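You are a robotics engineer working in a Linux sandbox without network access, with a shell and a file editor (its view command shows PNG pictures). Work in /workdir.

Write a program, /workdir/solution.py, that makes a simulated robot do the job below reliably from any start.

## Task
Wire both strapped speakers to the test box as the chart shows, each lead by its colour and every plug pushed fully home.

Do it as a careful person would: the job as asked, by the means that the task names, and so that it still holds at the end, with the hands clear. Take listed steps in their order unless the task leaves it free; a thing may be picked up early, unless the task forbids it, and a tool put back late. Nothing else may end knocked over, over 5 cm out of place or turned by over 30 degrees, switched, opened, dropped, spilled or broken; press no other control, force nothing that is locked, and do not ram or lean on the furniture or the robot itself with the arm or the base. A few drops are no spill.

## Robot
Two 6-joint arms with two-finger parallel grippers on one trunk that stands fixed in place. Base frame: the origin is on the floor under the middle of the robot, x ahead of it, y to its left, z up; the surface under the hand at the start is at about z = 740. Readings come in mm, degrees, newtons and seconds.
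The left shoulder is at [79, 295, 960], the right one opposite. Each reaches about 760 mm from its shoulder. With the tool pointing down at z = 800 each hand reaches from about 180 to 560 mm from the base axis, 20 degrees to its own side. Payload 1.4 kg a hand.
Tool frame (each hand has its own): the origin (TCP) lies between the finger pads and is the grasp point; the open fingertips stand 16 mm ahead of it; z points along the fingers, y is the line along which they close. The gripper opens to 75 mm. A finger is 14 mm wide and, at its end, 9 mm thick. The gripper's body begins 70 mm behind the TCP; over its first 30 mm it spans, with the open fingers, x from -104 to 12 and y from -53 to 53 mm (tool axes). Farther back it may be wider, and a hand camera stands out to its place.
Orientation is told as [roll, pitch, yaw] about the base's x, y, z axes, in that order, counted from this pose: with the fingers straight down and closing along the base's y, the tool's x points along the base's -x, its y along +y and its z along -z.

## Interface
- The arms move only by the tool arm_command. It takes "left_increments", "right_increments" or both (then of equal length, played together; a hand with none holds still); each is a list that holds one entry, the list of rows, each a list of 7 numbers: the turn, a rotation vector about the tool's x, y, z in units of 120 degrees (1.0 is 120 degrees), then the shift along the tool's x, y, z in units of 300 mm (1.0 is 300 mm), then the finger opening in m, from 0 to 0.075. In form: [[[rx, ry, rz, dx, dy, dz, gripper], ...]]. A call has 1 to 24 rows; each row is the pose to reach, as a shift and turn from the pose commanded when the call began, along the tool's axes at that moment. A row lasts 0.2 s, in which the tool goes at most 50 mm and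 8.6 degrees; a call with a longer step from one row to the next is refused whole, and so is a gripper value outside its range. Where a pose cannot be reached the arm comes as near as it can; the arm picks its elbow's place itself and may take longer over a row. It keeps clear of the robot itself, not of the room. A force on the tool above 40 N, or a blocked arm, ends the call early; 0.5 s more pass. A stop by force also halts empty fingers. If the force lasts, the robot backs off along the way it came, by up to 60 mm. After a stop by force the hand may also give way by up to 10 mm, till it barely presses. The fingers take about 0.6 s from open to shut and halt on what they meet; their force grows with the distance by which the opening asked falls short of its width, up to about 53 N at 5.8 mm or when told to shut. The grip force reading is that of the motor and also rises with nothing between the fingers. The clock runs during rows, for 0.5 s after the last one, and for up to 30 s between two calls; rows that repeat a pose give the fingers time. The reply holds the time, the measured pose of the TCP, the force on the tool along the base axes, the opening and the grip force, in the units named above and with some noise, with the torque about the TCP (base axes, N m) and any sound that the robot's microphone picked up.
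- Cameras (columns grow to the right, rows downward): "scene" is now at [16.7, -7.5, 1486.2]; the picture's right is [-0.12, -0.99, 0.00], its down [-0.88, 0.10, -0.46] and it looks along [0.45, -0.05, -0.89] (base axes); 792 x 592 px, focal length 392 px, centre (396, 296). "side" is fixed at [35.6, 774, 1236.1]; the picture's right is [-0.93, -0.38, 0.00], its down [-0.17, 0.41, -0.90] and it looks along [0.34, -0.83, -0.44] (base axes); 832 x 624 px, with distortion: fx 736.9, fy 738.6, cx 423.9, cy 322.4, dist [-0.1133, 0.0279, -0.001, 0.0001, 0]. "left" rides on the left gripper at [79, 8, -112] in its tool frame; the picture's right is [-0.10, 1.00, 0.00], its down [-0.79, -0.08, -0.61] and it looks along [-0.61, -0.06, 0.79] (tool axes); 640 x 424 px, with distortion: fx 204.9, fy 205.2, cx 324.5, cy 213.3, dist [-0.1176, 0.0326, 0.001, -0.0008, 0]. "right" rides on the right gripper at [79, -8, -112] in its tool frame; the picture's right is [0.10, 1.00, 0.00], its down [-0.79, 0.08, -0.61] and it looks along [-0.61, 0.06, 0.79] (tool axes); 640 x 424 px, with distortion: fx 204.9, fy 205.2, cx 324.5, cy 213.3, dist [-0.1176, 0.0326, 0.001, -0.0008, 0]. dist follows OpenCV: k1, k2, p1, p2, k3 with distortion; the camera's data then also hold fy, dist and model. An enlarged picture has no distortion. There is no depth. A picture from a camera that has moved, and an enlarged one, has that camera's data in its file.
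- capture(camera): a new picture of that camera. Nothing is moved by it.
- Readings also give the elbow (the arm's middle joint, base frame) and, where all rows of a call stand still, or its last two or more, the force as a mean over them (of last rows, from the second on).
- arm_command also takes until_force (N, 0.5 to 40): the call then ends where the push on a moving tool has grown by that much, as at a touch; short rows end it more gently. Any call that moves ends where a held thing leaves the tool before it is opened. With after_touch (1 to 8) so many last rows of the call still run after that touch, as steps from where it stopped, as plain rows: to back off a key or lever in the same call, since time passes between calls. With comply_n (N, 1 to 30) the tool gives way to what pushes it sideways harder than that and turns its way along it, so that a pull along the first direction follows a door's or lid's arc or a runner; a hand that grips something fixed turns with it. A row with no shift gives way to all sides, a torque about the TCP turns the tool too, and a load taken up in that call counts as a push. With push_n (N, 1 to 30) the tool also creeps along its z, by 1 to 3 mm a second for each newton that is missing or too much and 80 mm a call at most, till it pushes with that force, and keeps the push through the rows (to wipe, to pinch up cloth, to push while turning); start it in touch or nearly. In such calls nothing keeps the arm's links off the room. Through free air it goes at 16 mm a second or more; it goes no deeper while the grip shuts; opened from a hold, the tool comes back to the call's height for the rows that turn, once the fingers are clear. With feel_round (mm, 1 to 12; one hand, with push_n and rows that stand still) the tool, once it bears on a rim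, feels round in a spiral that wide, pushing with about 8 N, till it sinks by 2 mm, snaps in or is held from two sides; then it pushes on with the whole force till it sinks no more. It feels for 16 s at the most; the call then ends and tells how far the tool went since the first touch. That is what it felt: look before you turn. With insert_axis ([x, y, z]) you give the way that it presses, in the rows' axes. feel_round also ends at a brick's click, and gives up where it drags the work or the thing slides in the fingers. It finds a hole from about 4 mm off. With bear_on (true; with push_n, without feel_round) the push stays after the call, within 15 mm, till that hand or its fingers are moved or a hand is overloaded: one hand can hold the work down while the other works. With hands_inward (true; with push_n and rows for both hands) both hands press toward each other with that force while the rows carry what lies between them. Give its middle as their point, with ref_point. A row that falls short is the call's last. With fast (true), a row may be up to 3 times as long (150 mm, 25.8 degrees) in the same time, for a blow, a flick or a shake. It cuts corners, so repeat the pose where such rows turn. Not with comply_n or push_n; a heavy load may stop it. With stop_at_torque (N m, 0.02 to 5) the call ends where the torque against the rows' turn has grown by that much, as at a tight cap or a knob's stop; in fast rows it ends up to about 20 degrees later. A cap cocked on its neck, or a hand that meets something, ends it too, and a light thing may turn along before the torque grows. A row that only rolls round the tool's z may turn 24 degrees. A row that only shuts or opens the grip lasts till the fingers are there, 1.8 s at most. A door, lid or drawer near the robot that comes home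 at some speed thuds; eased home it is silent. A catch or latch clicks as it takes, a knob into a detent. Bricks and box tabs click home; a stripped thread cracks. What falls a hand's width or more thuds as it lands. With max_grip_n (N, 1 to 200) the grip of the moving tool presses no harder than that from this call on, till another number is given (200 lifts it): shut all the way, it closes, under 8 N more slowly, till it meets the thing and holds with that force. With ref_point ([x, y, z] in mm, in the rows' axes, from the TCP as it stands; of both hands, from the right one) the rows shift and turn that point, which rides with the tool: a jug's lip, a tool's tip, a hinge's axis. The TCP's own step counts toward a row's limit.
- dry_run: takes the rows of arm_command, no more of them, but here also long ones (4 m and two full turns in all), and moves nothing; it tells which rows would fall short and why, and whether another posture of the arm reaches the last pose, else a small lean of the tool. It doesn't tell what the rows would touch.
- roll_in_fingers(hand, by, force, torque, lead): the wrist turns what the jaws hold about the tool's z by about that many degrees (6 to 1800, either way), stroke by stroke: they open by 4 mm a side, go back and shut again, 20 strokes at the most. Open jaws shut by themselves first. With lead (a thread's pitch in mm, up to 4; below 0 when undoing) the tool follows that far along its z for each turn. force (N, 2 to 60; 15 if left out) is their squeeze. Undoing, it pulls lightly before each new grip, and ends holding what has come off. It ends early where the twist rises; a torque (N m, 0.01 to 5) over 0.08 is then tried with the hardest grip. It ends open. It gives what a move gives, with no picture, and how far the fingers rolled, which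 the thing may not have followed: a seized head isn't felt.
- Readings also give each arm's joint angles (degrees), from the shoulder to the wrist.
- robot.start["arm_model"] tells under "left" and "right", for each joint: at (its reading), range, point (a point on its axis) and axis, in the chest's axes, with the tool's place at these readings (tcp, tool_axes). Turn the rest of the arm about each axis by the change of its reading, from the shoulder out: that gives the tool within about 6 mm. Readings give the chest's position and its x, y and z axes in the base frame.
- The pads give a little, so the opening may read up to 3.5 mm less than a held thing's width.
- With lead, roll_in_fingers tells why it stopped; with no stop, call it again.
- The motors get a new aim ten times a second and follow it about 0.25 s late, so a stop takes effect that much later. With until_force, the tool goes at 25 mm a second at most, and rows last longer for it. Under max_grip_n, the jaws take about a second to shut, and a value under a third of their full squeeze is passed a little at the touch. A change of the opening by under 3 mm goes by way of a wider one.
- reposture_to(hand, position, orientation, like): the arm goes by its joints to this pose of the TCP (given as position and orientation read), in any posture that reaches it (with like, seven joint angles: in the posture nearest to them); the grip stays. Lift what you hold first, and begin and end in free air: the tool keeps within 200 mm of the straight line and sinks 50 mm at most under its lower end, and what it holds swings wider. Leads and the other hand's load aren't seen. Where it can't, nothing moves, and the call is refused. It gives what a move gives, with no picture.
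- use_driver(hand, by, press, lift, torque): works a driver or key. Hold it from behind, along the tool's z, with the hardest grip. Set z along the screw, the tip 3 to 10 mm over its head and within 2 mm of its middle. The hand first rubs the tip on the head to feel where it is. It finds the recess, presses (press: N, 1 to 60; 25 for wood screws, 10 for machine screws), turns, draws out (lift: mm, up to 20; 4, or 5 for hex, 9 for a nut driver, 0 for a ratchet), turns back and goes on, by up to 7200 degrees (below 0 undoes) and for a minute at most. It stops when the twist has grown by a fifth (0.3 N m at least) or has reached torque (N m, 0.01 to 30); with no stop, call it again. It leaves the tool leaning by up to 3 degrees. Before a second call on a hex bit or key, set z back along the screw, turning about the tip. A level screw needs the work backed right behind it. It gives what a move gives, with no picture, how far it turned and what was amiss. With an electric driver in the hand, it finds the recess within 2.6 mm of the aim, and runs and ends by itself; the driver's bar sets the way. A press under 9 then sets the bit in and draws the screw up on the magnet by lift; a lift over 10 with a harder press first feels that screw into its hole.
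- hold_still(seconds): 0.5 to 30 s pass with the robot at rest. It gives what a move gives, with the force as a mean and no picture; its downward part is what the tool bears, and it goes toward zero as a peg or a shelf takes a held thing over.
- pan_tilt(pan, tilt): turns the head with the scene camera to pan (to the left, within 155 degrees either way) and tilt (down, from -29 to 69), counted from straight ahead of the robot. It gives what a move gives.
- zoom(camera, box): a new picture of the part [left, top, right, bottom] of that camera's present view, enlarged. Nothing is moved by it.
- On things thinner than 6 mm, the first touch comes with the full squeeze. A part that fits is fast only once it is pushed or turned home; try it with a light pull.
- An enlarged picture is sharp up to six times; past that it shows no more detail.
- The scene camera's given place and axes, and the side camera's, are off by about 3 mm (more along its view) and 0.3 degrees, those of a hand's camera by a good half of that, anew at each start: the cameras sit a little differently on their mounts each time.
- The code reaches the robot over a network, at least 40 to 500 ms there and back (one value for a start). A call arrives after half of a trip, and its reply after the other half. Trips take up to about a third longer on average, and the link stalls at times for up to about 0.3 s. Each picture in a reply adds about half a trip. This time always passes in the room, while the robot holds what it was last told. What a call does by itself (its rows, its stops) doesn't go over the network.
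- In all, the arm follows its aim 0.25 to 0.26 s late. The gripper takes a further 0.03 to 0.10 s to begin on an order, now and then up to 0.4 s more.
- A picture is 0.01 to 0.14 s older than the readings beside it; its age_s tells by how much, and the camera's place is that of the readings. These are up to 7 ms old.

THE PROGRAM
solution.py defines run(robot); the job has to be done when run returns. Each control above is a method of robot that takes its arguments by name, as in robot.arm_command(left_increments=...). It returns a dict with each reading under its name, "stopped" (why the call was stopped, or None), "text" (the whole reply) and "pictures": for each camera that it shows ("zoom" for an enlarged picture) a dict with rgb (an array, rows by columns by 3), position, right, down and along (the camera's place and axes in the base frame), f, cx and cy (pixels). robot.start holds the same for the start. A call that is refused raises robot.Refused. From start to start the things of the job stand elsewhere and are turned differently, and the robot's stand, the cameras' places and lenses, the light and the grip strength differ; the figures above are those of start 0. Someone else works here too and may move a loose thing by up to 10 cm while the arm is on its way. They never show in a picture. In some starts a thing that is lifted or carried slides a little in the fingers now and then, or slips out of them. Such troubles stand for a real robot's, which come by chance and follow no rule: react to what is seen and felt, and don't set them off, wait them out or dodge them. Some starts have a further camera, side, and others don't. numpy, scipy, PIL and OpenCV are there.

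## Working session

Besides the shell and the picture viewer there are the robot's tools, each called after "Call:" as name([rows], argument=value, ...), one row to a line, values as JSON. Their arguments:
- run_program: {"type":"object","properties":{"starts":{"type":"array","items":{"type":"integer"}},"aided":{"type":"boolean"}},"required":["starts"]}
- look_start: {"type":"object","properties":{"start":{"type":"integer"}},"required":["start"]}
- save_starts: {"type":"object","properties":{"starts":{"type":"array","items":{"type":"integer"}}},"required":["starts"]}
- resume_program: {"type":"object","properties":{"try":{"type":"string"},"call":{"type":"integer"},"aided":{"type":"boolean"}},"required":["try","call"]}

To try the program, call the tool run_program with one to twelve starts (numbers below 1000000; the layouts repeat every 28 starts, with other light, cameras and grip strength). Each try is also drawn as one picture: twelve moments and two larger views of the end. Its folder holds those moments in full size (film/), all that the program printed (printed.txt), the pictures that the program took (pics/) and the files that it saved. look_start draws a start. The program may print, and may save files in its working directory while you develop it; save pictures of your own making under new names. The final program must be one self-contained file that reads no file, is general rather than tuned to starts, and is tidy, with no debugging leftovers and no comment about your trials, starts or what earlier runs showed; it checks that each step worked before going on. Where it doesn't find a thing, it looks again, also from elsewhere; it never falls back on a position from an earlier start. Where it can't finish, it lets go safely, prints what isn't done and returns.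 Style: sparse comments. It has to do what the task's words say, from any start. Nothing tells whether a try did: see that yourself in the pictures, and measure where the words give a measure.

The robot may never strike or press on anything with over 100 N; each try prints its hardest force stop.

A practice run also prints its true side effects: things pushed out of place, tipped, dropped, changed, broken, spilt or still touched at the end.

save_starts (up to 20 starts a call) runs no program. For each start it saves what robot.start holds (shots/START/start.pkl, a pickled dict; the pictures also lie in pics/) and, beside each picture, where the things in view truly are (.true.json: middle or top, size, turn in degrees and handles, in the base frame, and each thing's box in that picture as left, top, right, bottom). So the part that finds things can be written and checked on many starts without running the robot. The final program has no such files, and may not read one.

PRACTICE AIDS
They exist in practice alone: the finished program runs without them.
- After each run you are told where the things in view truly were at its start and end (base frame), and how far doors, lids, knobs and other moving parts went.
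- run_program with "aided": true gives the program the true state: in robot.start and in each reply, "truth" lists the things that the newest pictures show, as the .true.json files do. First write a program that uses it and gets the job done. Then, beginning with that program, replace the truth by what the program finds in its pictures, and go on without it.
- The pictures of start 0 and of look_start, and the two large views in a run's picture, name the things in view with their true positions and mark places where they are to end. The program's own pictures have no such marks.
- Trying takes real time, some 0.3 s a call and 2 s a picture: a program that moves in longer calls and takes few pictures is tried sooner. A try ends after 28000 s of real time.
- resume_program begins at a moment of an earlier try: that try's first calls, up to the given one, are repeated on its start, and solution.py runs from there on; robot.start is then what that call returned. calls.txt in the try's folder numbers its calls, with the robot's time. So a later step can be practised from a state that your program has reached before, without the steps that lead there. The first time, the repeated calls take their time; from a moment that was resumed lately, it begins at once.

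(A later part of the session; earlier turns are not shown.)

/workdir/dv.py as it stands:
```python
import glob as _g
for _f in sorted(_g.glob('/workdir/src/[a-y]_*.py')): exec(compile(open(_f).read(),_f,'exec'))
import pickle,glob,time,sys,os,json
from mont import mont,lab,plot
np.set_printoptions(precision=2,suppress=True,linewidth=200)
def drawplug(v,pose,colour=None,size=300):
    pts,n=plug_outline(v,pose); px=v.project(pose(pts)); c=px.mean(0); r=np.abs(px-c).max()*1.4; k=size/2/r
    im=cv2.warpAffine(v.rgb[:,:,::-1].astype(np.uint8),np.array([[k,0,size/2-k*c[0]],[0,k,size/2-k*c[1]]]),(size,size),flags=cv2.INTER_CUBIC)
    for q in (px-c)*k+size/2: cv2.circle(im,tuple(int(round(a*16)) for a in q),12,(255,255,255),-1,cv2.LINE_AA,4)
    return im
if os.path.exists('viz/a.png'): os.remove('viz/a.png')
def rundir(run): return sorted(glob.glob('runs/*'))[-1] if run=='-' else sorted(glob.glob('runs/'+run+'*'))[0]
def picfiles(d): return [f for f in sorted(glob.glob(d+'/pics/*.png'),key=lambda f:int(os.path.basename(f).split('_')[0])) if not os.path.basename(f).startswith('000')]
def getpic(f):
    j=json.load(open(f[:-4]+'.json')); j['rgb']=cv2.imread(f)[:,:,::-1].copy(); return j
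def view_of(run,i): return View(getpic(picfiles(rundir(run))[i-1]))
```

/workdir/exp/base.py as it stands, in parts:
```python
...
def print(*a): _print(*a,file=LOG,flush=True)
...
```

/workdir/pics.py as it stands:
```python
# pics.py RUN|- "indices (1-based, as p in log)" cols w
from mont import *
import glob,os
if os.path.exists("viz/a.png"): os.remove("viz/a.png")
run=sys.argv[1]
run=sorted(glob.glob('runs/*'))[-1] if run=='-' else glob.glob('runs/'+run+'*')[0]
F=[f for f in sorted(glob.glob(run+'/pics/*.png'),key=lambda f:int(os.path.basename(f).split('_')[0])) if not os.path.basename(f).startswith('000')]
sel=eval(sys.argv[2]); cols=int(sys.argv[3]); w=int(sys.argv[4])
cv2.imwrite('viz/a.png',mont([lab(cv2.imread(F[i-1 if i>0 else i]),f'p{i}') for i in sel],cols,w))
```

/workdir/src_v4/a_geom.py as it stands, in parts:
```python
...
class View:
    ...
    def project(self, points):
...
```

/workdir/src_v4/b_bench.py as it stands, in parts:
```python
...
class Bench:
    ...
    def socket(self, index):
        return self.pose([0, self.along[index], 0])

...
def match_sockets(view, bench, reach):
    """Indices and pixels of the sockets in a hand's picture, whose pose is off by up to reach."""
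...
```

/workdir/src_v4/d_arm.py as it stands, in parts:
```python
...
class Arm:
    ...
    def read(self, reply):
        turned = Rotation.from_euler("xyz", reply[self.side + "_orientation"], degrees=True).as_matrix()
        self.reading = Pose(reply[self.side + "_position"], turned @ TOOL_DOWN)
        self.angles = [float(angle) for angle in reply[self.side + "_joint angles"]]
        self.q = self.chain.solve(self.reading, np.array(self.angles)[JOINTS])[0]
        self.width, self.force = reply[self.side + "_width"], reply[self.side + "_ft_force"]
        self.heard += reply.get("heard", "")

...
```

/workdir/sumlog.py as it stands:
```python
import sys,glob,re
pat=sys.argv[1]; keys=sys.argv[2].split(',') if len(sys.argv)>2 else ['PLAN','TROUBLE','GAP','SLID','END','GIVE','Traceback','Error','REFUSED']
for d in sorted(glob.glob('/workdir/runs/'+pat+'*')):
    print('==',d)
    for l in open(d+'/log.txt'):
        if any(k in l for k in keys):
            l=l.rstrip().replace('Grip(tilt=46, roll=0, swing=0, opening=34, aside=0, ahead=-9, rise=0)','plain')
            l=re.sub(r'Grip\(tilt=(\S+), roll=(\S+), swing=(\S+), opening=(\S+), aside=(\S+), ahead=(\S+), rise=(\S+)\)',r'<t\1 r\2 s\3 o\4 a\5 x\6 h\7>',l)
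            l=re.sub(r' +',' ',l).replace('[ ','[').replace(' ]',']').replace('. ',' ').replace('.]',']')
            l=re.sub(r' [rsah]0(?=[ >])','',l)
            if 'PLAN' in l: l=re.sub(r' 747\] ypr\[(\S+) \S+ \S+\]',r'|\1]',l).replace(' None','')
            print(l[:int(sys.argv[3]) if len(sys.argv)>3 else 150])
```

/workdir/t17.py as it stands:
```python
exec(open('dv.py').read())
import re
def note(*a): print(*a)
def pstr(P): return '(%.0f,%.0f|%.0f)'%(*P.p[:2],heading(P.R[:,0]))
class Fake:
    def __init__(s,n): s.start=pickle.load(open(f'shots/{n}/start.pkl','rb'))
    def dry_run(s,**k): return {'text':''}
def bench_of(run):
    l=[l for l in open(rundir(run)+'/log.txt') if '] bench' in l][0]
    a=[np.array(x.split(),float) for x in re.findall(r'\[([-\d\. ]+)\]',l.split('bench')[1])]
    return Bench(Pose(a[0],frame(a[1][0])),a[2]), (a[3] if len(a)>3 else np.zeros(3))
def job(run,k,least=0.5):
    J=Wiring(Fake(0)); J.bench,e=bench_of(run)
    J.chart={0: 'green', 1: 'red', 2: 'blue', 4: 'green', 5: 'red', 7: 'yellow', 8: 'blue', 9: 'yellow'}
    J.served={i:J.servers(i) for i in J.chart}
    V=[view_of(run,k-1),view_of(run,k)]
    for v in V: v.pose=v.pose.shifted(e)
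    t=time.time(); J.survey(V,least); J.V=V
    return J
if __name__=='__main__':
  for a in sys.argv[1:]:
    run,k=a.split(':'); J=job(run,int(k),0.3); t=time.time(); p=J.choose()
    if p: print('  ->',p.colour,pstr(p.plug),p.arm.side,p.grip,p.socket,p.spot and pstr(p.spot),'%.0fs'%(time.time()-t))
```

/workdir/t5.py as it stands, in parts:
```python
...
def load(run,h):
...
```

```bash
cd /workdir; cat > t27.py <<'E'
__name__='x'
exec(open('t17.py').read())
run=sys.argv[1]; bench,e=bench_of(run)
for k in map(int,sys.argv[2:]):
    v=view_of(run,k)
    for reach in (30,45,60):
        t=time.time(); m=match_sockets(v,bench,reach)
        print(k,reach,[(int(i),*(px-v.project(bench.socket(i))).round().astype(int).tolist()) for i,px in sorted(m,key=lambda a:a[0])],'%.1fs'%(time.time()-t))
E
python t27.py 023_start58 7 8 10 11; cat exp/x7.py | head -20; ls exp
```

```text
7 30 [(3, 27, 7), (4, 23, 10), (6, 15, 15), (7, 13, 17), (9, 13, 21)] 0.2s
7 45 [(2, -42, 21), (3, -37, 22), (4, -33, 24), (5, -30, 25), (6, -28, 26), (7, -26, 26), (8, -23, 29), (9, -22, 30)] 0.3s
7 60 [(2, -42, 21), (3, -37, 22), (4, -33, 24), (5, -30, 25), (6, -28, 26), (7, -26, 26), (8, -23, 29), (9, -22, 30)] 0.4s
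8 30 [(0, -20, 15), (1, -19, 16), (2, -18, 18), (3, -18, 19), (4, -18, 20), (5, -18, 21), (6, -18, 22), (7, -18, 23)] 0.2s
8 45 [(0, -20, 15), (1, -19, 16), (2, -18, 18), (3, -18, 19), (4, -18, 20), (5, -18, 21), (6, -18, 22), (7, -18, 23)] 0.3s
8 60 [(0, -20, 15), (1, -19, 16), (2, -18, 18), (3, -18, 19), (4, -18, 20), (5, -18, 21), (6, -18, 22), (7, -18, 23)] 0.3s
10 30 [(0, -16, 24), (1, -13, 22), (2, -10, 21), (3, -8, 20), (4, -7, 19), (5, -6, 19), (6, -5, 18), (7, -5, 18)] 0.2s
10 45 [(0, -16, 24), (1, -13, 22), (2, -10, 21), (3, -8, 20), (4, -7, 19), (5, -6, 19), (6, -5, 18), (7, -5, 18)] 0.3s
10 60 [(0, -16, 24), (1, -13, 22), (2, -10, 21), (3, -8, 20), (4, -7, 19), (5, -6, 19), (6, -5, 18), (7, -5, 18)] 0.3s
11 30 [(0, -33, 10), (1, -32, 13), (2, -30, 18), (3, -30, 20), (4, -31, 22), (5, -31, 24), (6, -32, 26), (7, -32, 28)] 0.2s
11 45 [(0, -33, 10), (1, -32, 13), (2, -30, 18), (3, -30, 20), (4, -31, 22), (5, -31, 24), (6, -32, 26), (7, -32, 28)] 0.2s
11 60 [(0, -33, 10), (1, -32, 13), (2, -30, 18), (3, -30, 20), (4, -31, 22), (5, -31, 24), (6, -32, 26), (7, -32, 28)] 0.3s
TILT=46
def grip_pose(tilt=TILT): return Pose([-16.5*tilt/46, 0, 10.3], tool(0, tilt))
def scene(robot, box=None):
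    return View(robot.capture(camera='scene')['pictures']['scene'] if box is None else robot.zoom(camera='scene', box=box)['pictures']['zoom'])
def side(robot,p,k=6):
    if 'side' in robot.start['pictures']: robot.zoom(camera='side',box=View(robot.start['pictures']['side']).box_at(p,k))
def park(a): a.go(Pose([250, a.sign*450, 1020], tool(0,0)), pace=40)
def sight(a,b,reach=30):
    v=a.look(); m=match_sockets(v,b,reach)
    note('sockets',[int(i) for i,_,_ in m])
    if m: a.learn(v,np.array([b.socket(i) for i,_,_ in m]),np.array([p for _,p,_ in m]),0.35)
def setup(robot):
    A={s:Arm(robot,s) for s in ('left','right')}
    for a in A.values(): park(a)
    robot.pan_tilt(pan=0,tilt=60)
    s=scene(robot); allv=scene(robot,s.box_around([[150,430,740],[150,-430,740],[700,0,800]]))
    b=find_bench(allv)
    b=refine_bench(b,[scene(robot,s.box_at(b.pose([0,y,0]),2000/s.f[0])) for y in (0,250,-270)])
    note('bench',pstr(b.pose),b.along)
    return A,s,allv,b
base.py
e1.py
e2.py
e3.py
e4.py
e5.py
reach.py
x1.py
x2.py
x20.py
x3.py
x4.py
x5.py
x6.py
x7.py
x8.py
```

```bash
cd /workdir; python sumlog.py 023_start91 PLAN,TROUBLE,GIVE,GUESS,END,GAP 130 | cut -c1-125 | sed 's/TROUBLE the /! /; s/PLAN //' | head -130 | paste -sd';' | cut -c1-7000
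```

```text
== /workdir/runs/023_start91;[74 p16] blue [371.5 -11.8|-124.1] left <t0 o34 x-2> [257.7 100|60];[103 p22] blue [329.1 15|-116.6] left plain 2;[147 p33] yellow [292.7 -58.2|74.5] right plain 7;[282 p54] ! yellow plug doesn't enter 12 V;[300 p56] yellow [365.4 -217.1|-31.1] right plain 7;[343 p67] yellow [250.2 -46.5|75.4] right plain 9;[473 p88] ! yellow plug doesn't enter black DC IN;[491 p90] yellow [381.6 -253.2|9.7] right plain 9;[619 p111] ! yellow plug doesn't enter black DC IN;[636 p113] yellow [365.1 -100.6|45.9] right plain 9;[763 p135] ! yellow plug doesn't enter black DC IN;[783 p137] yellow [389 -237|19] right <t46 o34 x-2> [317.7 -160|45];[809 p143] yellow [322.7 -159.6|42.8] right plain 9;[851 p154] green [244 -161.2|88.7] right <t46 o25 x-9> 4;[983 p176] ! green plug doesn't enter HIGH;[1000 p178] green [362.1 -39.5|43.8] right plain 4;[1047 p190] red [228.3 25.5|-120.3] left plain 1;[1097 p201] blue [248 89.1|-12.9] left <t0 o34 x-2> [317.7 -100|-45];[1108 p204] ! fingers shut to 18.0 mm, not on the blue plug;[1121 p206] blue [247.3 88.7|-13.1] left <t0 o34 x7> [362.7 260|90];[1132 p209] ! fingers shut to 17.6 mm, not on the blue plug;[1174 p211] blue [246.8 87.5|-13.9] left <t0 o25 x-2> [317.7 -100|-45];[1185 p214] ! fingers shut to 17.6 mm, not on the blue plug;[1232 p216] blue [246.3 85.2|-16.9] left <t0 o20 x-34 h0.0> ('TUG', array([240., 299]), array([333., -180., 790]));[1261 p220] blue [245.5 43.7|21.4] left <t0 o34 x-2> [287.7 160|90];[1288 p226] blue [292.8 157.5|71.8] right plain 8;[1312 p235] ! blue plug has shifted in the fingers;[1332 p237] blue [307.5 -43.6|44.7] right <t46 o34 x-2> [287.7 40|60];[1363 p244] blue [288.7 38.8|31.2] right <t23 o34 x-2> [287.7 100|75];[1403 p252] blue [291.4 100.9|23.4] right <t0 o34 x-2> [332.7 -80|-60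];[1430 p258] blue [334 -73.6|-35.4] right <t46 o34 x-9 h5> 8;[1458 p269] ! blue plug has shifted in the fingers;[1476 p271] blue [365 -261|51.6] right <t46 o25 x-9> 8;[1487 p274] ! fingers shut to 17.6 mm, not on the blue plug;[1497 p276] blue [367.4 -262.4|34] right <t46 o25 x-2> [287.7 -160|75];[1508 p279] ! fingers shut to 17.9 mm, not on the blue plug;[1518 p281] blue [369.2 -258|29] right <t23 o13 x-34 h0.0> ('TUG', array([360., -217]), array([258., -120., 910]));[1545 p285] blue [256.1 -132.3|131.5] right <t23 o34 x-2> [242.7 -60|90];[1577 p292] blue [244.1 -74.8|87.9] right <t46 o34 x7> [302.7 -120|60];[1606 p300] blue [289.1 -134.1|93.7] right <t46 o25 x-9> 8;[1633 p311] ! blue plug has shifted in the fingers;[1650 p313] blue [321.8 -265.3|91.1] right <t46 o25 x-9> 8;[1782 p336] ! blue plug doesn't enter black AUX;[1799 p338] blue [328.7 38.4|83.6] right <t46 o25 x-9 h5> 8;[1929 p359] ! blue plug doesn't enter black AUX;[1946 p361] blue [332.3 -180.5|16.7] right <t46 o34 x-9 h5> 8;[1967 p365] TROUBLE another lead hung on the blue plug;[1975 p367] blue [345.9 -181.2|0.1] right <t23 o13 x-34 h0.0> [332.7 -20|30];[2002 p371] blue [329.6 -39.5|46.1] right <t46 o25 x-2> [242.7 260|90];[2013 p375] ! fingers shut to 18.0 mm, not on the blue plug;[2020 p377] blue [335.6 -37.9|59.1] right <t46 o25 x-9 h5> 8;[2078 p390] ! blue plug doesn't enter black AUX;[2099 p392] blue [362 -259|-28.3] left <t46 o34 x7> [362.7 -140|-75];[2124 p397] TROUBLE another lead hung on the blue plug;[2132 p399] blue [361.4 -254.8|-33.7] left <t46 o34 x-2> [362.7 -140|-60];[2153 p403] TROUBLE another lead hung on the blue plug;[2161 p405] blue [358 -252.5|-31] left <t46 o25 x7> [362.7 -140|-75];[2186 p411] TROUBLE another lead hung on the blue plug;[2192 p413] blue [356.3 -249.3|-29.4] right <t46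 o34 x-9 h5> 8;[2215 p418] TROUBLE another lead hung on the blue plug;[2223 p420] blue [356.1 -245.9|-24.8] right <t23 o34 x7> [362.7 -100|30];[2249 p426] blue [346 -135.5|27.6] right <t46 o25 x-9 h5> 8;[2458 p448] red [179.1 32.2|-84] left <t0 s180 o20 x-34 h0.0> ('TUG', array([209., 183]), array([358., -90., 790]));[2488 p452] red [227.9 -48.6|145.3] right <t46 o34 x7> [242.7 40|90];[2521 p460] red [250.7 47.8|91.3] right <t46 o34 x7> [317.7 120|75];[2549 p467] red [317.6 113.7|73.4] right plain 5;[2677 p488] ! red plug doesn't enter 5 V;[2695 p490] red [333.9 -59.3|60] right <t46 o20 x-34 h0.0> ('TUG', array([297., -139]), array([258., 30., 790]));[2726 p494] red [315.3 98|43.9] right <t46 o34 x7> [317.7 240|60];[2756 p502] red [320.1 237.6|59] right plain 5;[2896 p524] ! red plug doesn't enter 5 V;[2916 p526] red [330.5 8.4|40.8] right <t46 o25 x7> [332.7 160|60];[2945 p532] red [317.1 173.3|21.9] right <t23 o34 x-2> [257.7 240|90];[2975 p540] red [261.9 240.2|82.4] right plain 5;[3108 p563] ! red plug doesn't enter 5 V;[3167 p565] red [348.7 -53.9|4] left <t0 o20 x-34 h0.0> ('TUG', array([244., -66]), array([308., -180., 790]));[3181 p567] ! left arm was stopped: out of reach;[3204 p569] red [399.5 151.3|-30.4] left <t23 o20 x-76 h0.0> [302.7 -160|-90];[3230 p573] red [307.9 -160.4|-80.4] left plain 5;[3289 p589] GUESS green [122.9 -229.1 747] ypr[150.2 -0 0];[3296 p589] green [122.9 -229.1|150.2] right <t23 s180 o13 x-34 h0.0> ('TUG', array([332., -304]), array([333., -30., 91;[3299 p590] ! green cord isn't where it was;[3319 p596] GUESS green [281.9 -247.5 747] ypr[111.6 -0 0];[3333 p596] green [281.9 -247.5|111.6] right <t23 s180 o13 x-76 h0.0> [332.7 140|-30];[3336 p597] ! green cord isn't where it was;[3356 p603] GUESS green [356.5 -34.7 747] ypr[142.8 -0 0];[3356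 p603] GUESS green [124.5 -224.6 747] ypr[142.5 -0 0];[3363 p603] green [124.5 -224.6|142.5] right <t23 s180 o13 x-34 h0.0> ('TUG', array([332., -304]), array([333., -30., 91;[3366 p604] ! green cord isn't where it was;[3386 p610] GUESS green [285 -247.1 747] ypr[108.4 -0 0];[3401 p610] green [285 -247.1|108.4] right <t23 s180 o13 x-76 h0.0> [332.7 140|-45];[3404 p611] ! green cord isn't where it was;[3424 p617] GUESS green [355.8 -35.7 747] ypr[145.9 -0 0];[3424 p617] GUESS green [123.1 -228.7 747] ypr[149.1 -0 0];[3435 p617] green [123.1 -228.7|149.1] right <t23 s180 o13 x-34 h0.0> ('TUG', array([332., -281]), array([333., -60., 91;[3472 p625] GUESS green [412.7 -173.5 747] ypr[-19.9 -0 0];[3476 p625] green [412.7 -173.5|-19.9] left <t23 o13 x-76 h0.0> [302.7 -240|-75];[3520 p633] GUESS green [321.3 -189.5 747] ypr[-102.4 -0 0];[3524 p633] green [321.3 -189.5|-102.4] left <t23 o20 x-76 h0.0> [242.7 -140|-90];[3546 p635] ! left arm was stopped: out of reach;[3614 p641] GUESS green [320.9 -26.2 747] ypr[98.2 -0 0];[3619 p641] green [320.9 -26.2|98.2] right <t46 o20 x-106 h0.0> [332.7 260|60];[3626 p643] ! green cord isn't where it was;[3647 p649] GUESS green [124.7 -198.4 747] ypr[141.9 -0 0];[3655 p649] green [124.7 -198.4|141.9] left <t46 o20 x-34 h0.0> ('TUG', array([281., -158]), array([358., 150., 790]));[3685 p653] green [310.9 -74|-73.1] left <t46 o34 x-2> [302.7 -140|-75];[3711 p659] green [304.1 -141.6|-75.3] left plain 0;[3775 p677] GAP 0 [0.1 -0.2 -0] ypr[-0.3 0.8 1.6] 0.93;[3776 p678] GAP 1 [-0.8 -0.1 -0] ypr[0.2 -1.8 5.3] 0.97;[3777 p679] GAP 2 [-0.2 -0.1 -0] yp
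```

```bash
cd /workdir; grep -E "\] (push|held|disc|SLID|tip) " runs/023_start91/log.txt | awk '{n=substr($1,2)+0} n>=160 && n<=345' | sed -E 's/ +/ /g; s/\[ /[/g; s/ \]/]/g; s/ p[0-9]+\]/]/' | cut -c1-70 | paste -sd';' | cut -c1-3500; python pics.py 023_start91 "[38,40,42,44,46,48,50,52,54,62,63,65]" 4 420
```

```text
[167] disc (array([0. , -0.46, -1.58]), np.float64(8.120024328967904));[171] held [-0.8 0.6 -2.2] ypr[0.2 0.7 -0.5] 0.86;[174] tip [-0.88 -1.03 -1.47];[175] tip [1.08 0.09 -0.91];[176] tip [2.16 -0.47 -1.57];[177] push 2.5 [4.43 -0.57 0.19] ;[178] push 5 [5.35 -0.57 0.45] ;[179] push 7.5 [7.97 0.69 3.08] ;[180] push 8 [10.53 0.63 2.65] ;[181] push 11 [11.18 0.28 3.36] ;[182] push 14 [12.29 0.02 4.05] ;[183] push 16 [12.69 0.06 4.35] ;[188] disc (array([-0. , 1.18, 2.26]), np.float64(7.998706593662385));[192] held [-0.9 0.7 -2.1] ypr[0.3 1. -0.8] 0.84;[196] tip [0.68 0.64 1.31];[197] tip [0.38 -1.02 -3.52];[198] tip [3.49 2.16 0.28];[199] push 2.5 [4.26 0.64 0.59] ;[200] push 5 [5.3 0.19 1.2] ;[201] push 7.5 [6.42 -0.06 1.96] ;[202] push 8 [10.35 -0.41 1.31] ;[203] push 11 [10.91 -0.47 1.59] ;[204] push 14 [11.82 -0.72 1.99] ;[205] push 16 [12.22 -0.72 2.29] ;[210] held [-1. 0.7 -2.1] ypr[0.3 0.9 -0.7] 0.8;[215] tip [-2.82 -0.53 0.54];[216] tip [2.96 0.6 2.09];[217] tip [3.48 0.23 0.91];[218] push 2.5 [4.64 -0.83 1.62] ;[219] push 5 [5.39 -0.7 1.73] ;[220] push 7.5 [6.48 -1.43 2.24] ;[221] push 8 [10.03 -2.09 0.42] ;[222] push 11 [10.64 -2.35 0.62] ;[223] push 14 [11.52 -2.35 1.46] ;[224] push 16 [11.91 -2.5 1.7] ;[229] held [-1.1 0.7 -2.1] ypr[0.4 0.9 -0.8] 0.84;[233] tip [-0.35 0.91 -2.39];[234] tip [2.93 -0.64 -2.27];[235] tip [3.23 -0.29 -2.46];[236] push 2.5 [6.38 -1.64 -0.17] ;[237] push 5 [7.6 -1.89 0.59] ;[238] push 7.5 [9.12 -1.93 1.34] ;[239] push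 8 [10.16 -1.98 0.67] ;[240] push 11 [11.29 -2.53 1.12] ;[241] push 14 [11.79 -2.63 1.42] ;[242] push 16 [12.08 -2.75 1.66] ;[247] held [-1.2 0.7 -2.1] ypr[0.4 0.9 -0.8] 0.83;[252] tip [-1.73 2.19 -1.18];[253] tip [0.61 1.01 -1.34];[254] tip [3.09 1.14 -1.03];[255] push 2.5 [5.45 -1.31 -0.23] ;[256] push 5 [6.95 -1.58 0.45] ;[257] push 7.5 [8.46 -1.95 0.6] ;[258] push 8 [10.23 -1.94 0.44] ;[259] push 11 [10.93 -2.44 0.84] ;[260] push 14 [11.77 -2.55 1.59] ;[261] push 16 [12.29 -2.66 2.05] ;[266] held [-1.3 0.7 -2.1] ypr[0.4 0.9 -0.8] 0.83;[271] tip [-2.49 -2.9 -1.33];[272] tip [2.65 -1.97 -0.19];[273] tip [3.76 -1.6 -0.54];[274] push 2.5 [4.56 -0.88 -0.06] ;[275] push 5 [5.71 -0.67 0.45] ;[276] push 7.5 [7.54 -0.51 1.01] ;[277] push 8 [9.85 -0.81 0.41] ;[278] push 11 [10.78 -1.07 1.06] ;[279] push 14 [11.37 -1.08 1.59] ;[280] push 16 [11.88 -1.24 1.89] ;[320] disc (array([-0. , 0.27, -0.26]), np.float64(8.037099109205723));[324] held [0.2 0.5 -0.9] ypr[0.5 -0.9 -0.5] 0.66;[327] tip [-2.04 -1.21 -2.48];[328] tip [0.59 -1.37 -1.72];[329] tip [1.01 0.19 -1.58];[330] push 2.5 [2.71 -0.63 -0.46] ;[331] push 5 [5.98 -0.15 1.57] ;[332] push 7.5 [6.98 -0.25 2.07] ;[333] push 8 [11.96 -0.46 1.94] snap;[334] push 11 [12.94 -0.59 2.37] snap
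```

View /workdir/viz/a.png

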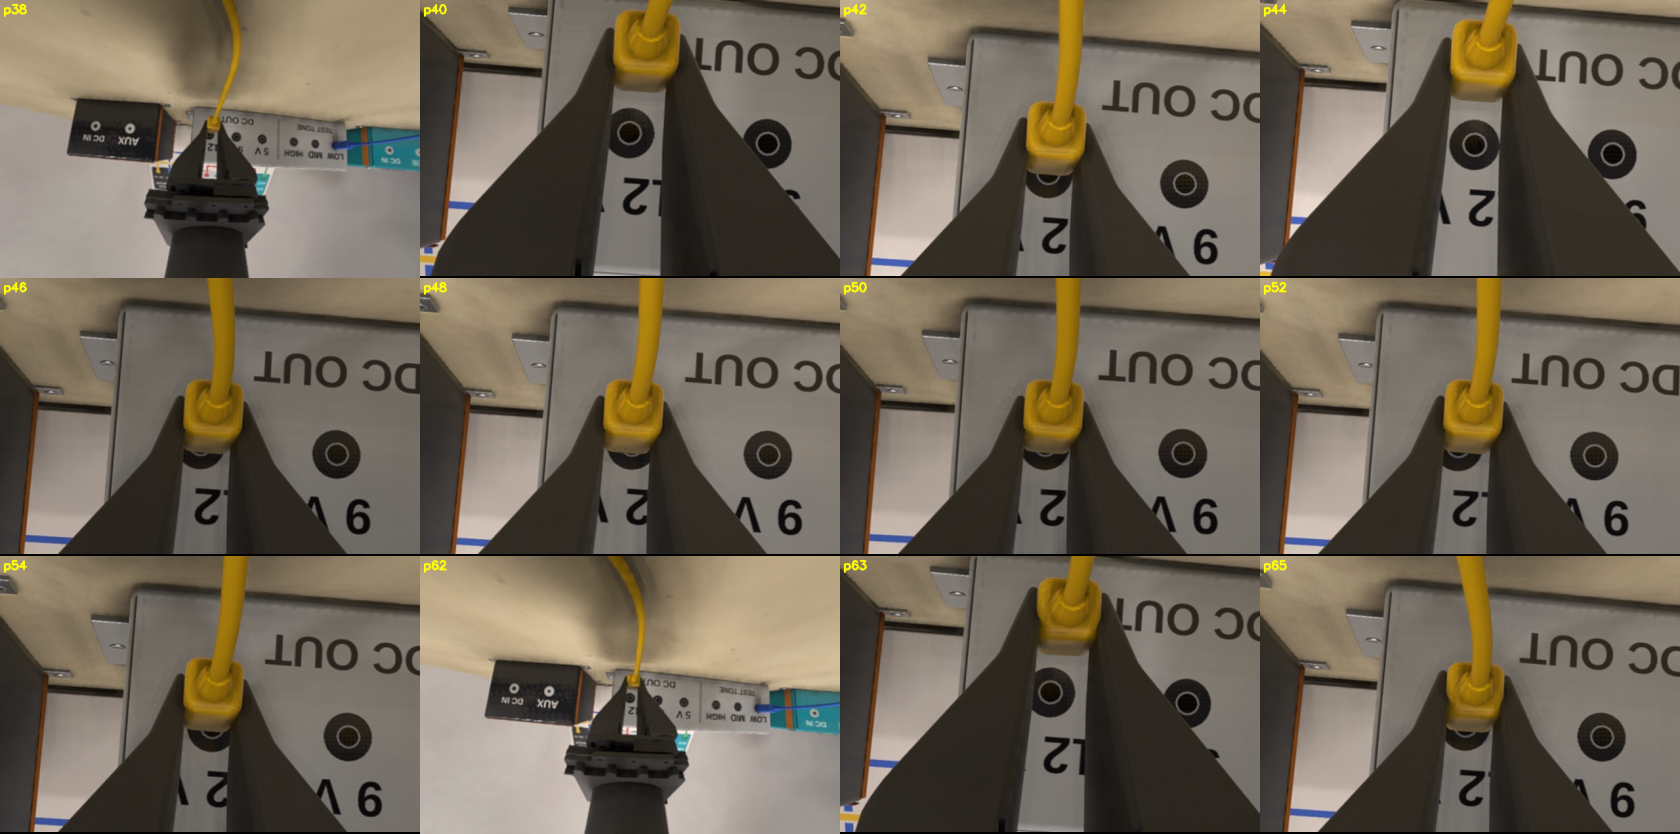

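```bash
cd /workdir; cat > t28.py <<'E'
import re,glob,sys,numpy as np
num=lambda s:np.array(re.findall(r'-?\d+\.?\d*',s),float)
for d in sorted(sum([glob.glob('runs/'+p+'*') for p in sys.argv[1:]],[])):
    out=[];cur=None
    for l in open(d+'/log.txt'):
        if '] PLAN' in l:
            w=l.split('PLAN')[1].split(); cur=dict(c=w[0][0],arm='L' if ' left ' in l else 'R',s=re.search(r'\) (\S+) ',l).group(1),P=[],h=None); out.append(cur)
        elif cur and '] held' in l and cur['h'] is None: cur['h']=num(l.split('held')[1])
        elif cur and '] push' in l:
            v=num(l.split('push')[1])
            if v[0]==2.5: cur['P'].append([])
            cur['P'][-1].append((v[0],v[1],'snap' in l))
    s=[]
    for o in out:
        if not o['P']: continue
        a=''
        for P in o['P']:
            sn=[p for p in P if p[2]]
            a+=('S%d'%sn[0][0] if sn else ('d%.0f'%P[-1][1] if P[-1][0]>=14 else 'm%d:%.0f'%P[-1][:2]))+','
        if not re.fullmatch(r'S(8|7|11),',a) : s.append('%s%s%s[%.1f,%.1f]%s'%(o['c'],o['arm'],o['s'],o['h'][0],o['h'][2],a))
    print(d[5:],' '.join(s))
E
python t28.py 021 023
```

```text
021_start10 
021_start12 
021_start16 bR8[-0.4,-1.4]m7:3,m8:5,S8, gL0[3.6,3.2]m7:2,m7:2,
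021_start30 gL0[0.8,2.1]m7:1,S8,
021_start59 
021_start6 gL0[0.7,0.2]m7:3,S8,
021_start63 bR8[0.1,0.7]m7:1,m7:1,S8,
021_start69 gR4[-0.0,-0.1]d10,m11:8, gL0[-1.4,-5.4]d11,m7:3, gL0[0.5,0.4]m8:5,S8,
021_start73 
021_start77 rL5[1.2,1.2]d10,S8, gL0[0.3,0.2]m7:3,S8,
021_start85 
021_start9 bL2[0.5,-0.5]m11:7,S11, gL0[-0.5,-0.4]m7:2,S8,d14,
023_start101 bR8[1.2,-0.5]m7:3,m7:3, bR8[1.0,1.5]m7:3,m7:3, bR8[0.7,1.2]m7:3,m7:3,S8,
023_start105 rL5[0.5,-0.0]m8:6,S8, bR8[0.5,-0.2]m7:2,S8,
023_start113 gL0[0.1,1.8]m8:4,m8:5, gL0[0.6,1.4]d11,d11,
023_start14 rL5[-0.1,-0.9]m8:5,S11, gL0[-1.1,1.1]m7:1,m7:1,S8,
023_start15 
023_start25 bR8[0.2,-0.1]m7:2,m7:2,S8,
023_start27 
023_start36 bR8[-0.6,0.4]d19,d19, bR8[1.3,1.1]m7:3,m7:3,S8,
023_start58 gR4[-1.0,0.8]m7:2,S11,
023_start87 bR8[1.4,0.0]m7:3,S8,
023_start91 yR7[-0.8,-2.2]d13,d12,d12,d12,d12,d12, yR9[-1.2,-1.5]d11,d11,d11,m8:5,d12,d11, yR9[-1.1,-2.3]d15,d14,d14,m8:5,d14,m8:5, yR9[-1.0,-1.2]m8:5,d14,d13,m8:4,m8:4,d13, gR4[-0.1,-2.5]d18,d18,d19,d19,m8:6,m8:5, bR8[-0.7,-1.0]d18,m8:5,d18,m8:5,m8:5,d18, bR8[-0.1,-6.2]d19,d19,d18,m11:8,d18,m11:8, bR8[-0.0,-6.1]d14,d14, bR8[0.9,-4.5]m7:1,m7:2,S8, rR5[-0.5,-1.9]d15,d15,d15,d15,m8:6,m8:6, rR5[-0.9,-1.6]d14,d14,d13,d13,d14,d13, rR5[-1.4,-3.2]d13,d12,d12,d13,m11:8,d12, gL0[-1.5,1.4]m7:1,S8,d19,
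023_start97 yR9[-0.5,0.6]m7:3,S8, bR8[1.1,-0.1]m7:1,m7:1,S8, gR4[0.1,1.6]d13,d13,
```

```bash
cd /workdir; python - <<'E'
import pickle,glob,numpy as np
W=[]
for d in sorted(glob.glob('runs/02[13]_start*')):
    st,log,mv=pickle.load(open(d+'/rec.pkl','rb'))
    for n,k,o in log:
        if n=='arm_command' and not isinstance(o,str):
            s='left' if 'left_increments' in k else 'right'; r=np.array(k[s+'_increments'][0])
            if len(r)==3 and not np.abs(r).max()>1e-6: W.append(o[s+'_width'])
W=np.array(W); u,c=np.unique(W[W<8],return_counts=True); print(dict(zip(u.tolist(),c.tolist())))
u,c=np.unique((W[W>=8]*2).round()/2,return_counts=True); print(dict(zip(u.tolist(),c.tolist())))
E
grep -n "PLAN green\|TROUBLE" runs/023_start97/log.txt | cut -c1-60 | head -4; grep -n "PLAN green\|TROUBLE" runs/023_start113/log.txt | cut -c1-70; grep "PLAN blue\|TROUBLE" runs/023_start101/log.txt | cut -c1-70;  grep "PLAN blue\|TROUBLE" runs/023_start105/log.txt | cut -c1-70 | head -12
```

```text
{0.0: 6, 0.1: 2, 0.6: 1, 0.7: 1, 1.0: 2, 1.1: 2, 1.2: 4, 1.3: 5, 1.4: 2, 1.5: 4, 1.6: 3, 1.7: 5, 1.8: 6, 1.9: 7, 2.0: 3, 2.1: 3, 2.2: 2, 2.3: 4, 2.4: 3, 2.5: 1, 2.6: 1, 2.7: 2, 2.8: 1, 2.9: 2, 4.7: 1, 5.9: 1}
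{12.0: 5, 12.5: 273, 13.0: 81, 13.5: 1, 15.5: 1, 17.5: 16, 18.0: 11}
414:[395 p95] PLAN green [ 340.2 -109.2  747. ] ypr[99.9  0.
439:[423 p101] PLAN green [338.9  -0.5 747. ] ypr[98.5 -0.  
526:[486 p114] TROUBLE the green plug doesn't enter HIGH
539:[507 p116] PLAN green [362.3  83.2 747. ] ypr[44.3  0.  
238:[233 p61] PLAN green [268.2  43.2 747. ] ypr[123.5   0.   -0. ] ri
423:[464 p101] PLAN green [229.4  18.3 747. ] ypr[111.2  -0.    0. ] r
448:[496 p105] PLAN green [357.9 209.5 747. ] ypr[70.7 -0.  -0. ] righ
474:[535 p109] PLAN green [371.9 250.  747. ] ypr[77.4 -0.  -0. ] left
502:[569 p113] PLAN green [321.7 245.5 747. ] ypr[88.8 -0.  -0. ] righ
529:[600 p121] PLAN green [343.1 118.1 747. ] ypr[46.4 -0.  -0. ] left
605:[659 p135] TROUBLE the green plug doesn't enter teal AUX
620:[680 p137] PLAN green [339.4  46.3 747. ] ypr[-72.8   0.    0. ] l
647:[711 p144] PLAN green [ 314.3 -178.2  747. ] ypr[-116.5   -0.     
660:[722 p147] TROUBLE the fingers shut to 18.0 mm, not on the green p
667:[732 p149] PLAN green [ 313.9 -178.   747. ] ypr[-117.3   -0.     
679:[742 p152] TROUBLE the fingers shut to 17.5 mm, not on the green p
686:[752 p154] PLAN green [ 312.7 -177.5  747. ] ypr[-118.7    0.     
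699:[763 p157] TROUBLE the fingers shut to 17.5 mm, not on the green p
705:[773 p159] PLAN green [ 312.1 -177.   747. ] ypr[-119.8    0.     
729:[824 p163] PLAN green [ 296.7 -168.7  747. ] ypr[-53.4  -0.    0. 
732:[827 p164] TROUBLE the green cord isn't where it was
737:[832 p166] PLAN green [ 296.7 -168.6  747. ] ypr[-53.3  -0.    0. 
823:[895 p179] TROUBLE the green plug doesn't enter teal AUX
838:[913 p181] PLAN green [352.4  99.8 747. ] ypr[-104.4   -0.     0. 
[107 p27] PLAN blue [402.2 206.  747. ] ypr[-97.6   0.    0. ] left Gr
[132 p33] PLAN blue [358.7 210.8 747. ] ypr[-94.1   0.    0. ] left Gr
[360 p85] PLAN blue [306.3 107.7 747. ] ypr[-71.3   0.    0. ] left Gr
[388 p89] PLAN blue [366.8  75.9 747. ] ypr[11.4 -0.  -0. ] right Grip
[443 p102] TROUBLE the blue plug doesn't enter black AUX
[482 p104] PLAN blue [ 361.7 -158.1  747. ] ypr[-13.5  -0.   -0. ] rig
[536 p117] TROUBLE the blue plug doesn't enter black AUX
[561 p119] PLAN blue [ 360.5 -231.7  747. ] ypr[-61.7  -0.    0. ] rig
[716 p141] TROUBLE the fingers don't get down to the green plug
[956 p174] TROUBLE another lead hung on the green plug
[216 p49] PLAN blue [453.6 182.8 747. ] ypr[-123.6    0.     0. ] left
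[246 p57] PLAN blue [463.1  85.4 747. ] ypr[-109.3    0.     0. ] left
[451 p107] PLAN blue [391.9 265.6 747. ] ypr[154.8   0.   -0. ] left G
[480 p113] PLAN blue [340.5 180.1 747. ] ypr[136.8  -0.   -0. ] right 
[510 p121] PLAN blue [338.9 256.4 747. ] ypr[99.2 -0.  -0. ] right Gri
[532 p129] TROUBLE draped
[537 p131] TROUBLE draped
[537 p131] TROUBLE a cord hangs over the blue plug's pin
[554 p133] PLAN blue [ 451.3 -250.5  747. ] ypr[-15.  -0.  -0.] right 
[578 p142] TROUBLE draped
[583 p144] TROUBLE draped
[583 p144] TROUBLE a cord hangs over the blue plug's pin
```

```bash
cd /workdir; python pics.py 023_start97 "[107,108,110,112,114]" 5 340; cp viz/a.png viz/1.png; python pics.py 023_start113 "[129,131,135,175,179]" 5 340; cp viz/a.png viz/2.png; python pics.py 023_start101 "[95,96,98,102,113]" 5 340; cp viz/a.png viz/3.png; python pics.py 023_start105 "[127,129,130,131,142]" 5 340; cp viz/a.png viz/4.png; python pics.py 023_start113 "[145,146,147,152,164]" 5 340; cp viz/a.png viz/5.png; python -c "
import cv2,numpy as np
cv2.imwrite('viz/a.png',np.vstack([cv2.imread('viz/%d.png'%i) for i in range(1,6)]))"; grep -E "\] (push|held|disc|SLID|tip) " runs/023_start101/log.txt | awk '{n=substr($1,2)+0} n>=400 && n<=445' | sed -E 's/ +/ /g; s/\[ /[/g; s/ \]/]/g; s/ p[0-9]+\]/]/' | cut -c1-60 | paste -sd';'; grep -E "\] (held|SLID) " runs/023_start{97,113}/log.txt | awk -F: '{print $2}' | awk '{n=substr($1,2)+0} (n>=440 && n<=486) || (n>610 && n<660) || (n>850 && n<896)' | sed -E 's/ +/ /g' | paste -sd';'
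```

```text
[408] disc (array([0. , -0.3 , -0.31]), np.float64(8.2024996;[412] held [1.2 3. -0.5] ypr[0.3 -0.4 0.2] 0.5;[412] SLID [1.2 2.8 0.8] ypr[1.3 -7.3 0.4] 0.7;[417] tip [-0.32 -2.73 0.9];[418] tip [0.11 -1.04 -3.75];[419] tip [1.11 -1.57 -4.27];[420] push 2.5 [1.91 -1.68 -3.86] ;[421] push 5 [2.66 -1.6 -3.01] ;[422] push 7.5 [3.18 -1.79 -2.45] ;[427] disc (array([-0. , 0.84, 0.99]), np.float64(8.21653376;[431] held [1.2 2.7 0.8] ypr[1.9 -7.7 0.8] 0.71;[436] tip [-1.7 -0.82 -0.01];[437] tip [0.86 0.14 -2.65];[438] tip [1.04 0.64 -3.03];[439] push 2.5 [1.5 1.14 -3.25] ;[440] push 5 [2.55 -0.38 -2.7] ;[441] push 7.5 [3.14 -0.65 -2.11] 
[447 p110] held [0.1 2. 1.6] ypr[0.6 0.5 0. ] 0.28;[447 p110] SLID [0.6 1.8 5. ] ypr[ 0.1 -6.2 0.4] 0.72;[470 p114] held [0.5 1.8 5. ] ypr[ 0.3 -6.1 0.7] 0.67;[443 p99] held [0.9 0.8 0.5] ypr[ 0.6 1.8 -0.1] 0.66;[626 p131] held [0.1 0.4 1.8] ypr[ 0.5 -8.4 0. ] 0.71;[646 p135] held [0.3 0.6 1.8] ypr[-0.3 -8.4 0.3] 0.67;[856 p175] held [0.6 0.2 1.4] ypr[ 0.1 -0.6 -0.4] 0.38;[856 p175] SLID [1.4 0.4 7.3] ypr[ 0.4 -6.5 -0.3] 0.72;[879 p179] held [1.3 0.3 6.7] ypr[-0.2 -6.2 -0.6] 0.75
```

View /workdir/viz/a.png

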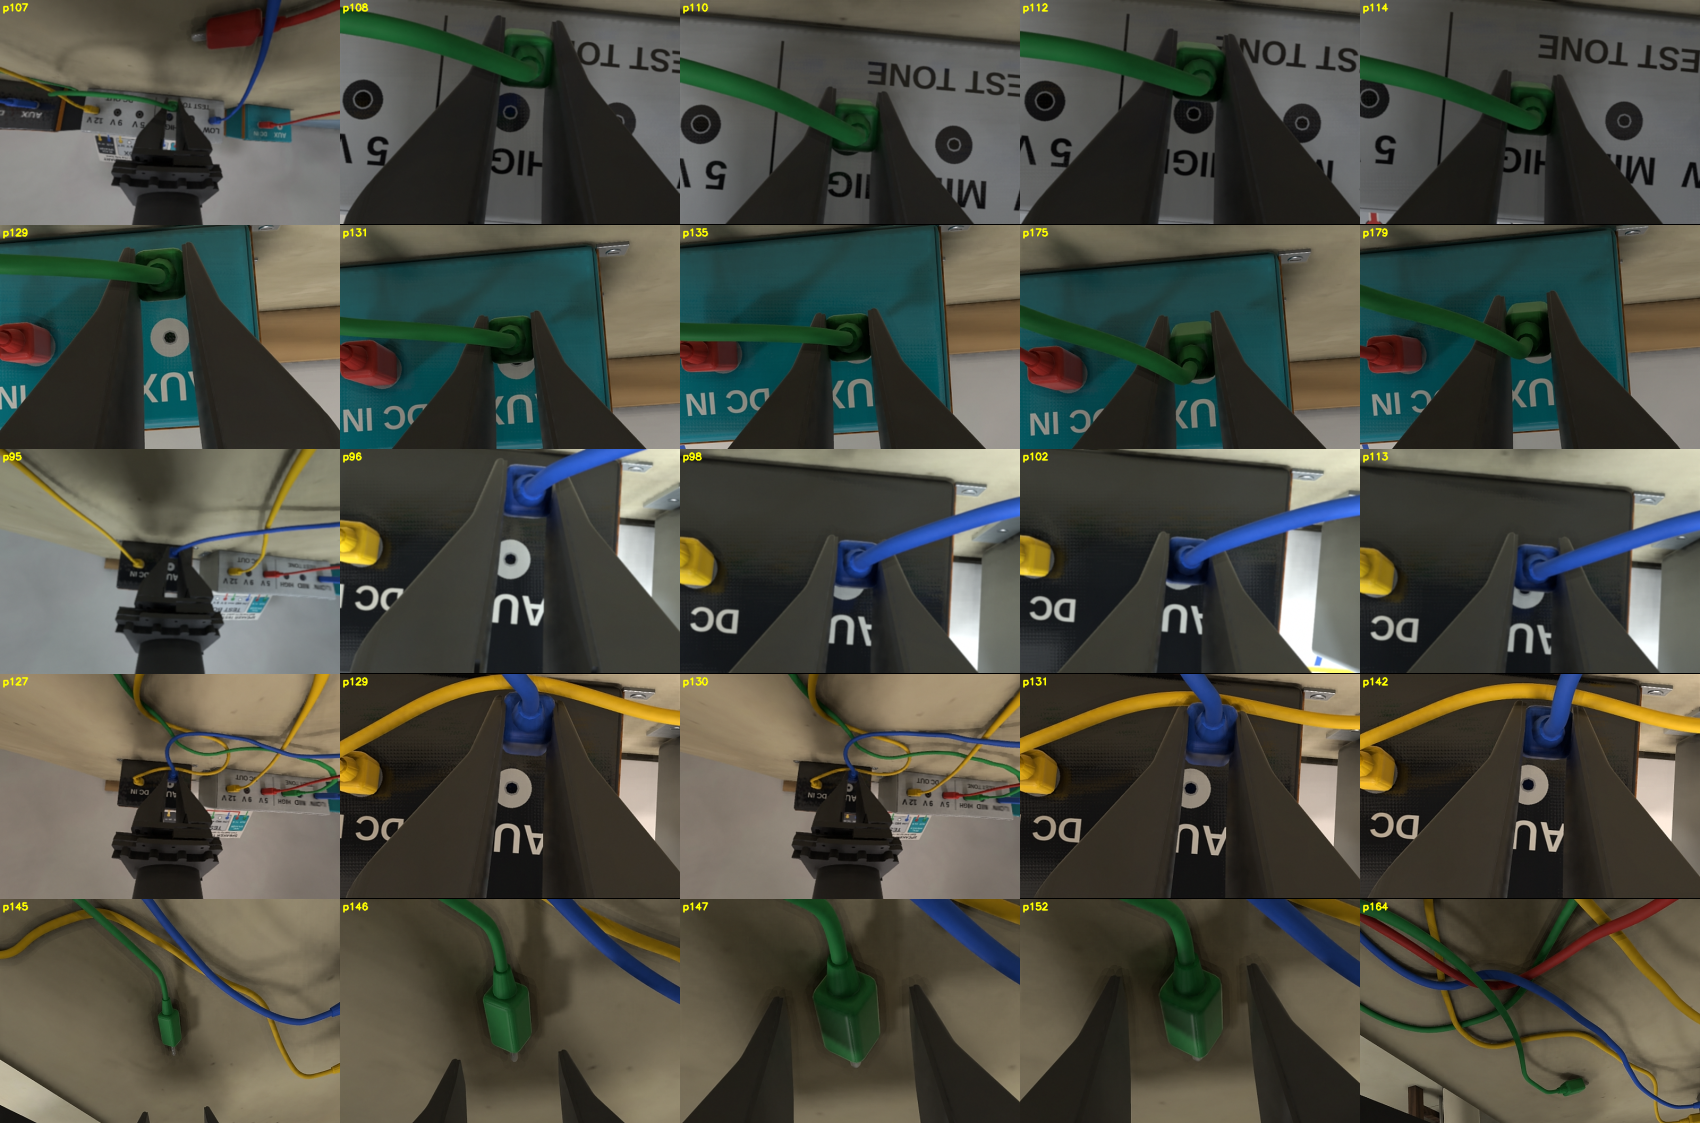

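```bash
cd /workdir; for r in 15 36 97 91 87 101; do echo -n "$r: "; grep "hung" runs/023_start$r/log.txt | awk '{print $2}' | tr -d 'p]' | paste -sd,; done; python - <<'E'
import subprocess,re,cv2,numpy as np,glob,os
ims=[]
for r in (15,36,97,91,87,101):
    d=f'runs/023_start{r}'
    F=[f for f in sorted(glob.glob(d+'/pics/*.png'),key=lambda f:int(os.path.basename(f).split('_')[0])) if not os.path.basename(f).startswith('000')]
    for l in open(d+'/log.txt'):
        if 'hung' in l:
            k=int(re.search(r'p(\d+)\]',l).group(1))
            im=np.hstack([cv2.resize(cv2.imread(F[j-1]),(280,186)) for j in (k-1,k)]); cv2.putText(im,f'{r}:{k}',(3,14),0,.5,(0,255,255),1); ims.append(im)
while len(ims)%3: ims.append(ims[0]*0)
cv2.imwrite('viz/a.png',np.vstack([np.hstack(ims[i:i+3]) for i in range(0,len(ims),3)]))
E
python sumlog.py 023_start36 PLAN,TROUBLE,GUESS 130 | cut -c1-110 | sed 's/TROUBLE the /! /; s/PLAN //; s/was stopped: stopped in//' | paste -sd';'
```

```text
15: 74,80,87,93
36: 74,95,101
97: 133,139
91: 365,397,403,411,418
87: 117
101: 174
== /workdir/runs/023_start36;[53 p14] blue [476.6 176.5|-61.6] left <t46 o25 x-9> 2;[64 p17] ! fingers don't get down to the blue plug;[71 p19] blue [444 136.9|-52.6] left plain 2;[116 p30] yellow [408.5 -204.9|59.8] right plain 9;[163 p43] yellow [371.9 -182.8|61] right plain 7;[215 p55] green [316.6 -134.3|108.7] right plain 4;[268 p68] red [346.2 102.1|-93.9] left <t46 o34 x-2> [328.5 40|-90];[291 p74] TROUBLE another lead hung on the red plug;[299 p76] red [397.4 97.5|-91] left <t46 o20 x-34 h0.0> [373.5 0|-90];[330 p80] red [371 -0.1|-92.5] left plain 5;[374 p91] red [338.8 69.9|-50.7] left <t46 o25 x7 h5> [343.5 0|-60];[395 p95] TROUBLE another lead hung on the red plug;[403 p97] red [338.2 69.3|-48] left <t46 o25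 x-2 h5> [358.5 -40|-60];[423 p101] TROUBLE another lead hung on the red plug;[428 p103] red [337.7 67.1|-46.9] left <t46 o25 x-9 h5> 1;[498 p114] green [259.3 -112.5|82.7] right plain [358.5 -80|-15];[529 p122] green [360.4 -73.5|6] left plain 0;[586 p137] GUESS blue [407.5 56.1 747] ypr[-96.6 -0 0];[590 p137] blue [407.5 56.1|-96.6] left <t46 o20 x-52 h0.0> [388.5 -260|-45];[609 p139] ! left arm  row 12 (left hand): the force on the tool passed its l;[615 p139] TROUBLE recovering the left arm  row 10 (left hand): the arm was blocked; th;[648 p145] blue [347.2 332|-175.4] left <t23 s180 o34 x7 h5> [283.5 140|90];[651 p146] ! blue plug isn't where it was;[684 p152] blue [335.3 133.5|179.1] left <t46 s180 o20 x-52 h0.0> [283.5 160|90];[687 p153] ! blue cord isn't where it was;[731 p159] blue [425 105|30] right <t46 o20 x-34 h0.0> [358.5 40|75];[734 p160] ! blue cord isn't where it was;[760 p166] blue [428 101|-160] left <t0 s20 o34 x-9> [283.5 200|60];[763 p167] ! blue plug isn't where it was;[791 p173] blue [328.1 122.4|159] left <t0 o13 x-106 h0.0> [298.5 200|75];[794 p174] ! blue cord isn't where it was;[846 p180] blue [341 351|130] left <t46 s180 o34 x-2> [283.5 200|90];[849 p181] ! blue plug isn't where it was;[916 p187] blue [332 146|140] right <t0 o20 x-76 h0.0> [358.5 -180|15];[946 p191] blue [358.5 -187.9|-11] left plain 2;[1030 p207] blue [493.7 132.5|-166.6] left <t46 s180 o34 x7> [313.5 240|90];[1041 p210] ! fingers don't get down to the blue plug;[1071 p212] blue [493.7 132.5|-166.6] left <t46 s180 o25 x7> [328.5 240|90];[1078 p214] ! left arm  row 2 (left hand): the force on the tool passed its l;[1109 p216] blue [493.6 132.5|-166.4] left <t46 s180 o34 x7> [328.5 240|90];[1120 p219] ! fingers don't get down to the blue plug;[1150 p221] blue [493.6 132.5|-166.5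] left <t46 s180 o34 x7 h5> [328.5 240|90];[1157 p223] ! left arm  row 1 (left hand): the force on the tool passed its l;[1188 p225] blue [493.7 132.5|-166.4] left <t46 s180 o25 x7> [328.5 240|90];[1195 p227] ! left arm  row 1 (left hand): the force on the tool passed its l;[1226 p229] blue [493.8 132.5|-166.5] left <t46 s180 o25 x7 h5> [328.5 240|90];[1233 p231] ! left arm  row 1 (left hand): the force on the tool passed its l;[1264 p233] blue [493.6 132.5|-166.5] left <t46 s180 o34 x7> [328.5 240|90];[1273 p236] ! fingers don't get down to the blue plug;[1303 p238] blue [493.6 132.5|-166.7] left <t46 r-9 s180 o34 x7> [328.5 240|90];[1344 p246] blue [340.5 243.1|-55.4] left plain [388.5 120|60];[1375 p252] blue [399.9 120.5|106.6] right <t23 o34 x-2> [298.5 160|90];[1406 p259] blue [298.3 159|149.9] right <t46 s-20 o34 x-2> [283.5 260|90];[1442 p267] blue [280 261.1|136.6] right <t46 r-9 o34 x-2> [358.5 260|60];[1445 p268] ! blue plug isn't where it was;[1453 p270] blue [280.1 261.1|136.5] right <t46 o20 x-52 h0.0> [358.5 260|60];[1456 p271] ! blue cord isn't where it was;[1464 p273] blue [280 261.1|136.6] right <t46 r-9 o34 x-9> [358.5 260|60];[1493 p279] blue [350.9 254.2|113.2] right <t46 r-9 o34 x-2> [283.5 200|90];[1506 p284] ! fingers shut to 17.5 mm, not on the blue plug;[1516 p286] blue [351.2 253.5|116.1] right <t46 r-9 o34 x-9> [283.5 200|90];[1529 p290] ! fingers shut to 17.4 mm, not on the blue plug;[1539 p292] blue [351.4 255.1|112.6] right <t46 r-9 o34 x7> [283.5 200|90];[1552 p296] ! fingers shut to 17.8 mm, not on the blue plug;[1580 p298] blue [354.4 255.1|111] right <t46 o20 x-34 h0.0> ('TUG', array([342., 84]), array([263., 60.,;[1583 p299] ! blue cord isn't where it was;[1591 p301] blue [354.4 255.1|111] right <t46 s-20 o34 x-2> [283.5 200|90];[1622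 p308] blue [290.1 200.7|148.1] right <t46 r-9 o34 x-2> [283.5 120|60];[1651 p315] blue [287.9 122.1|129.6] right plain 8;[1715 p329] ! blue plug doesn't enter black AUX;[1732 p331] blue [419.8 -264.6|0.8] right plain 8
```

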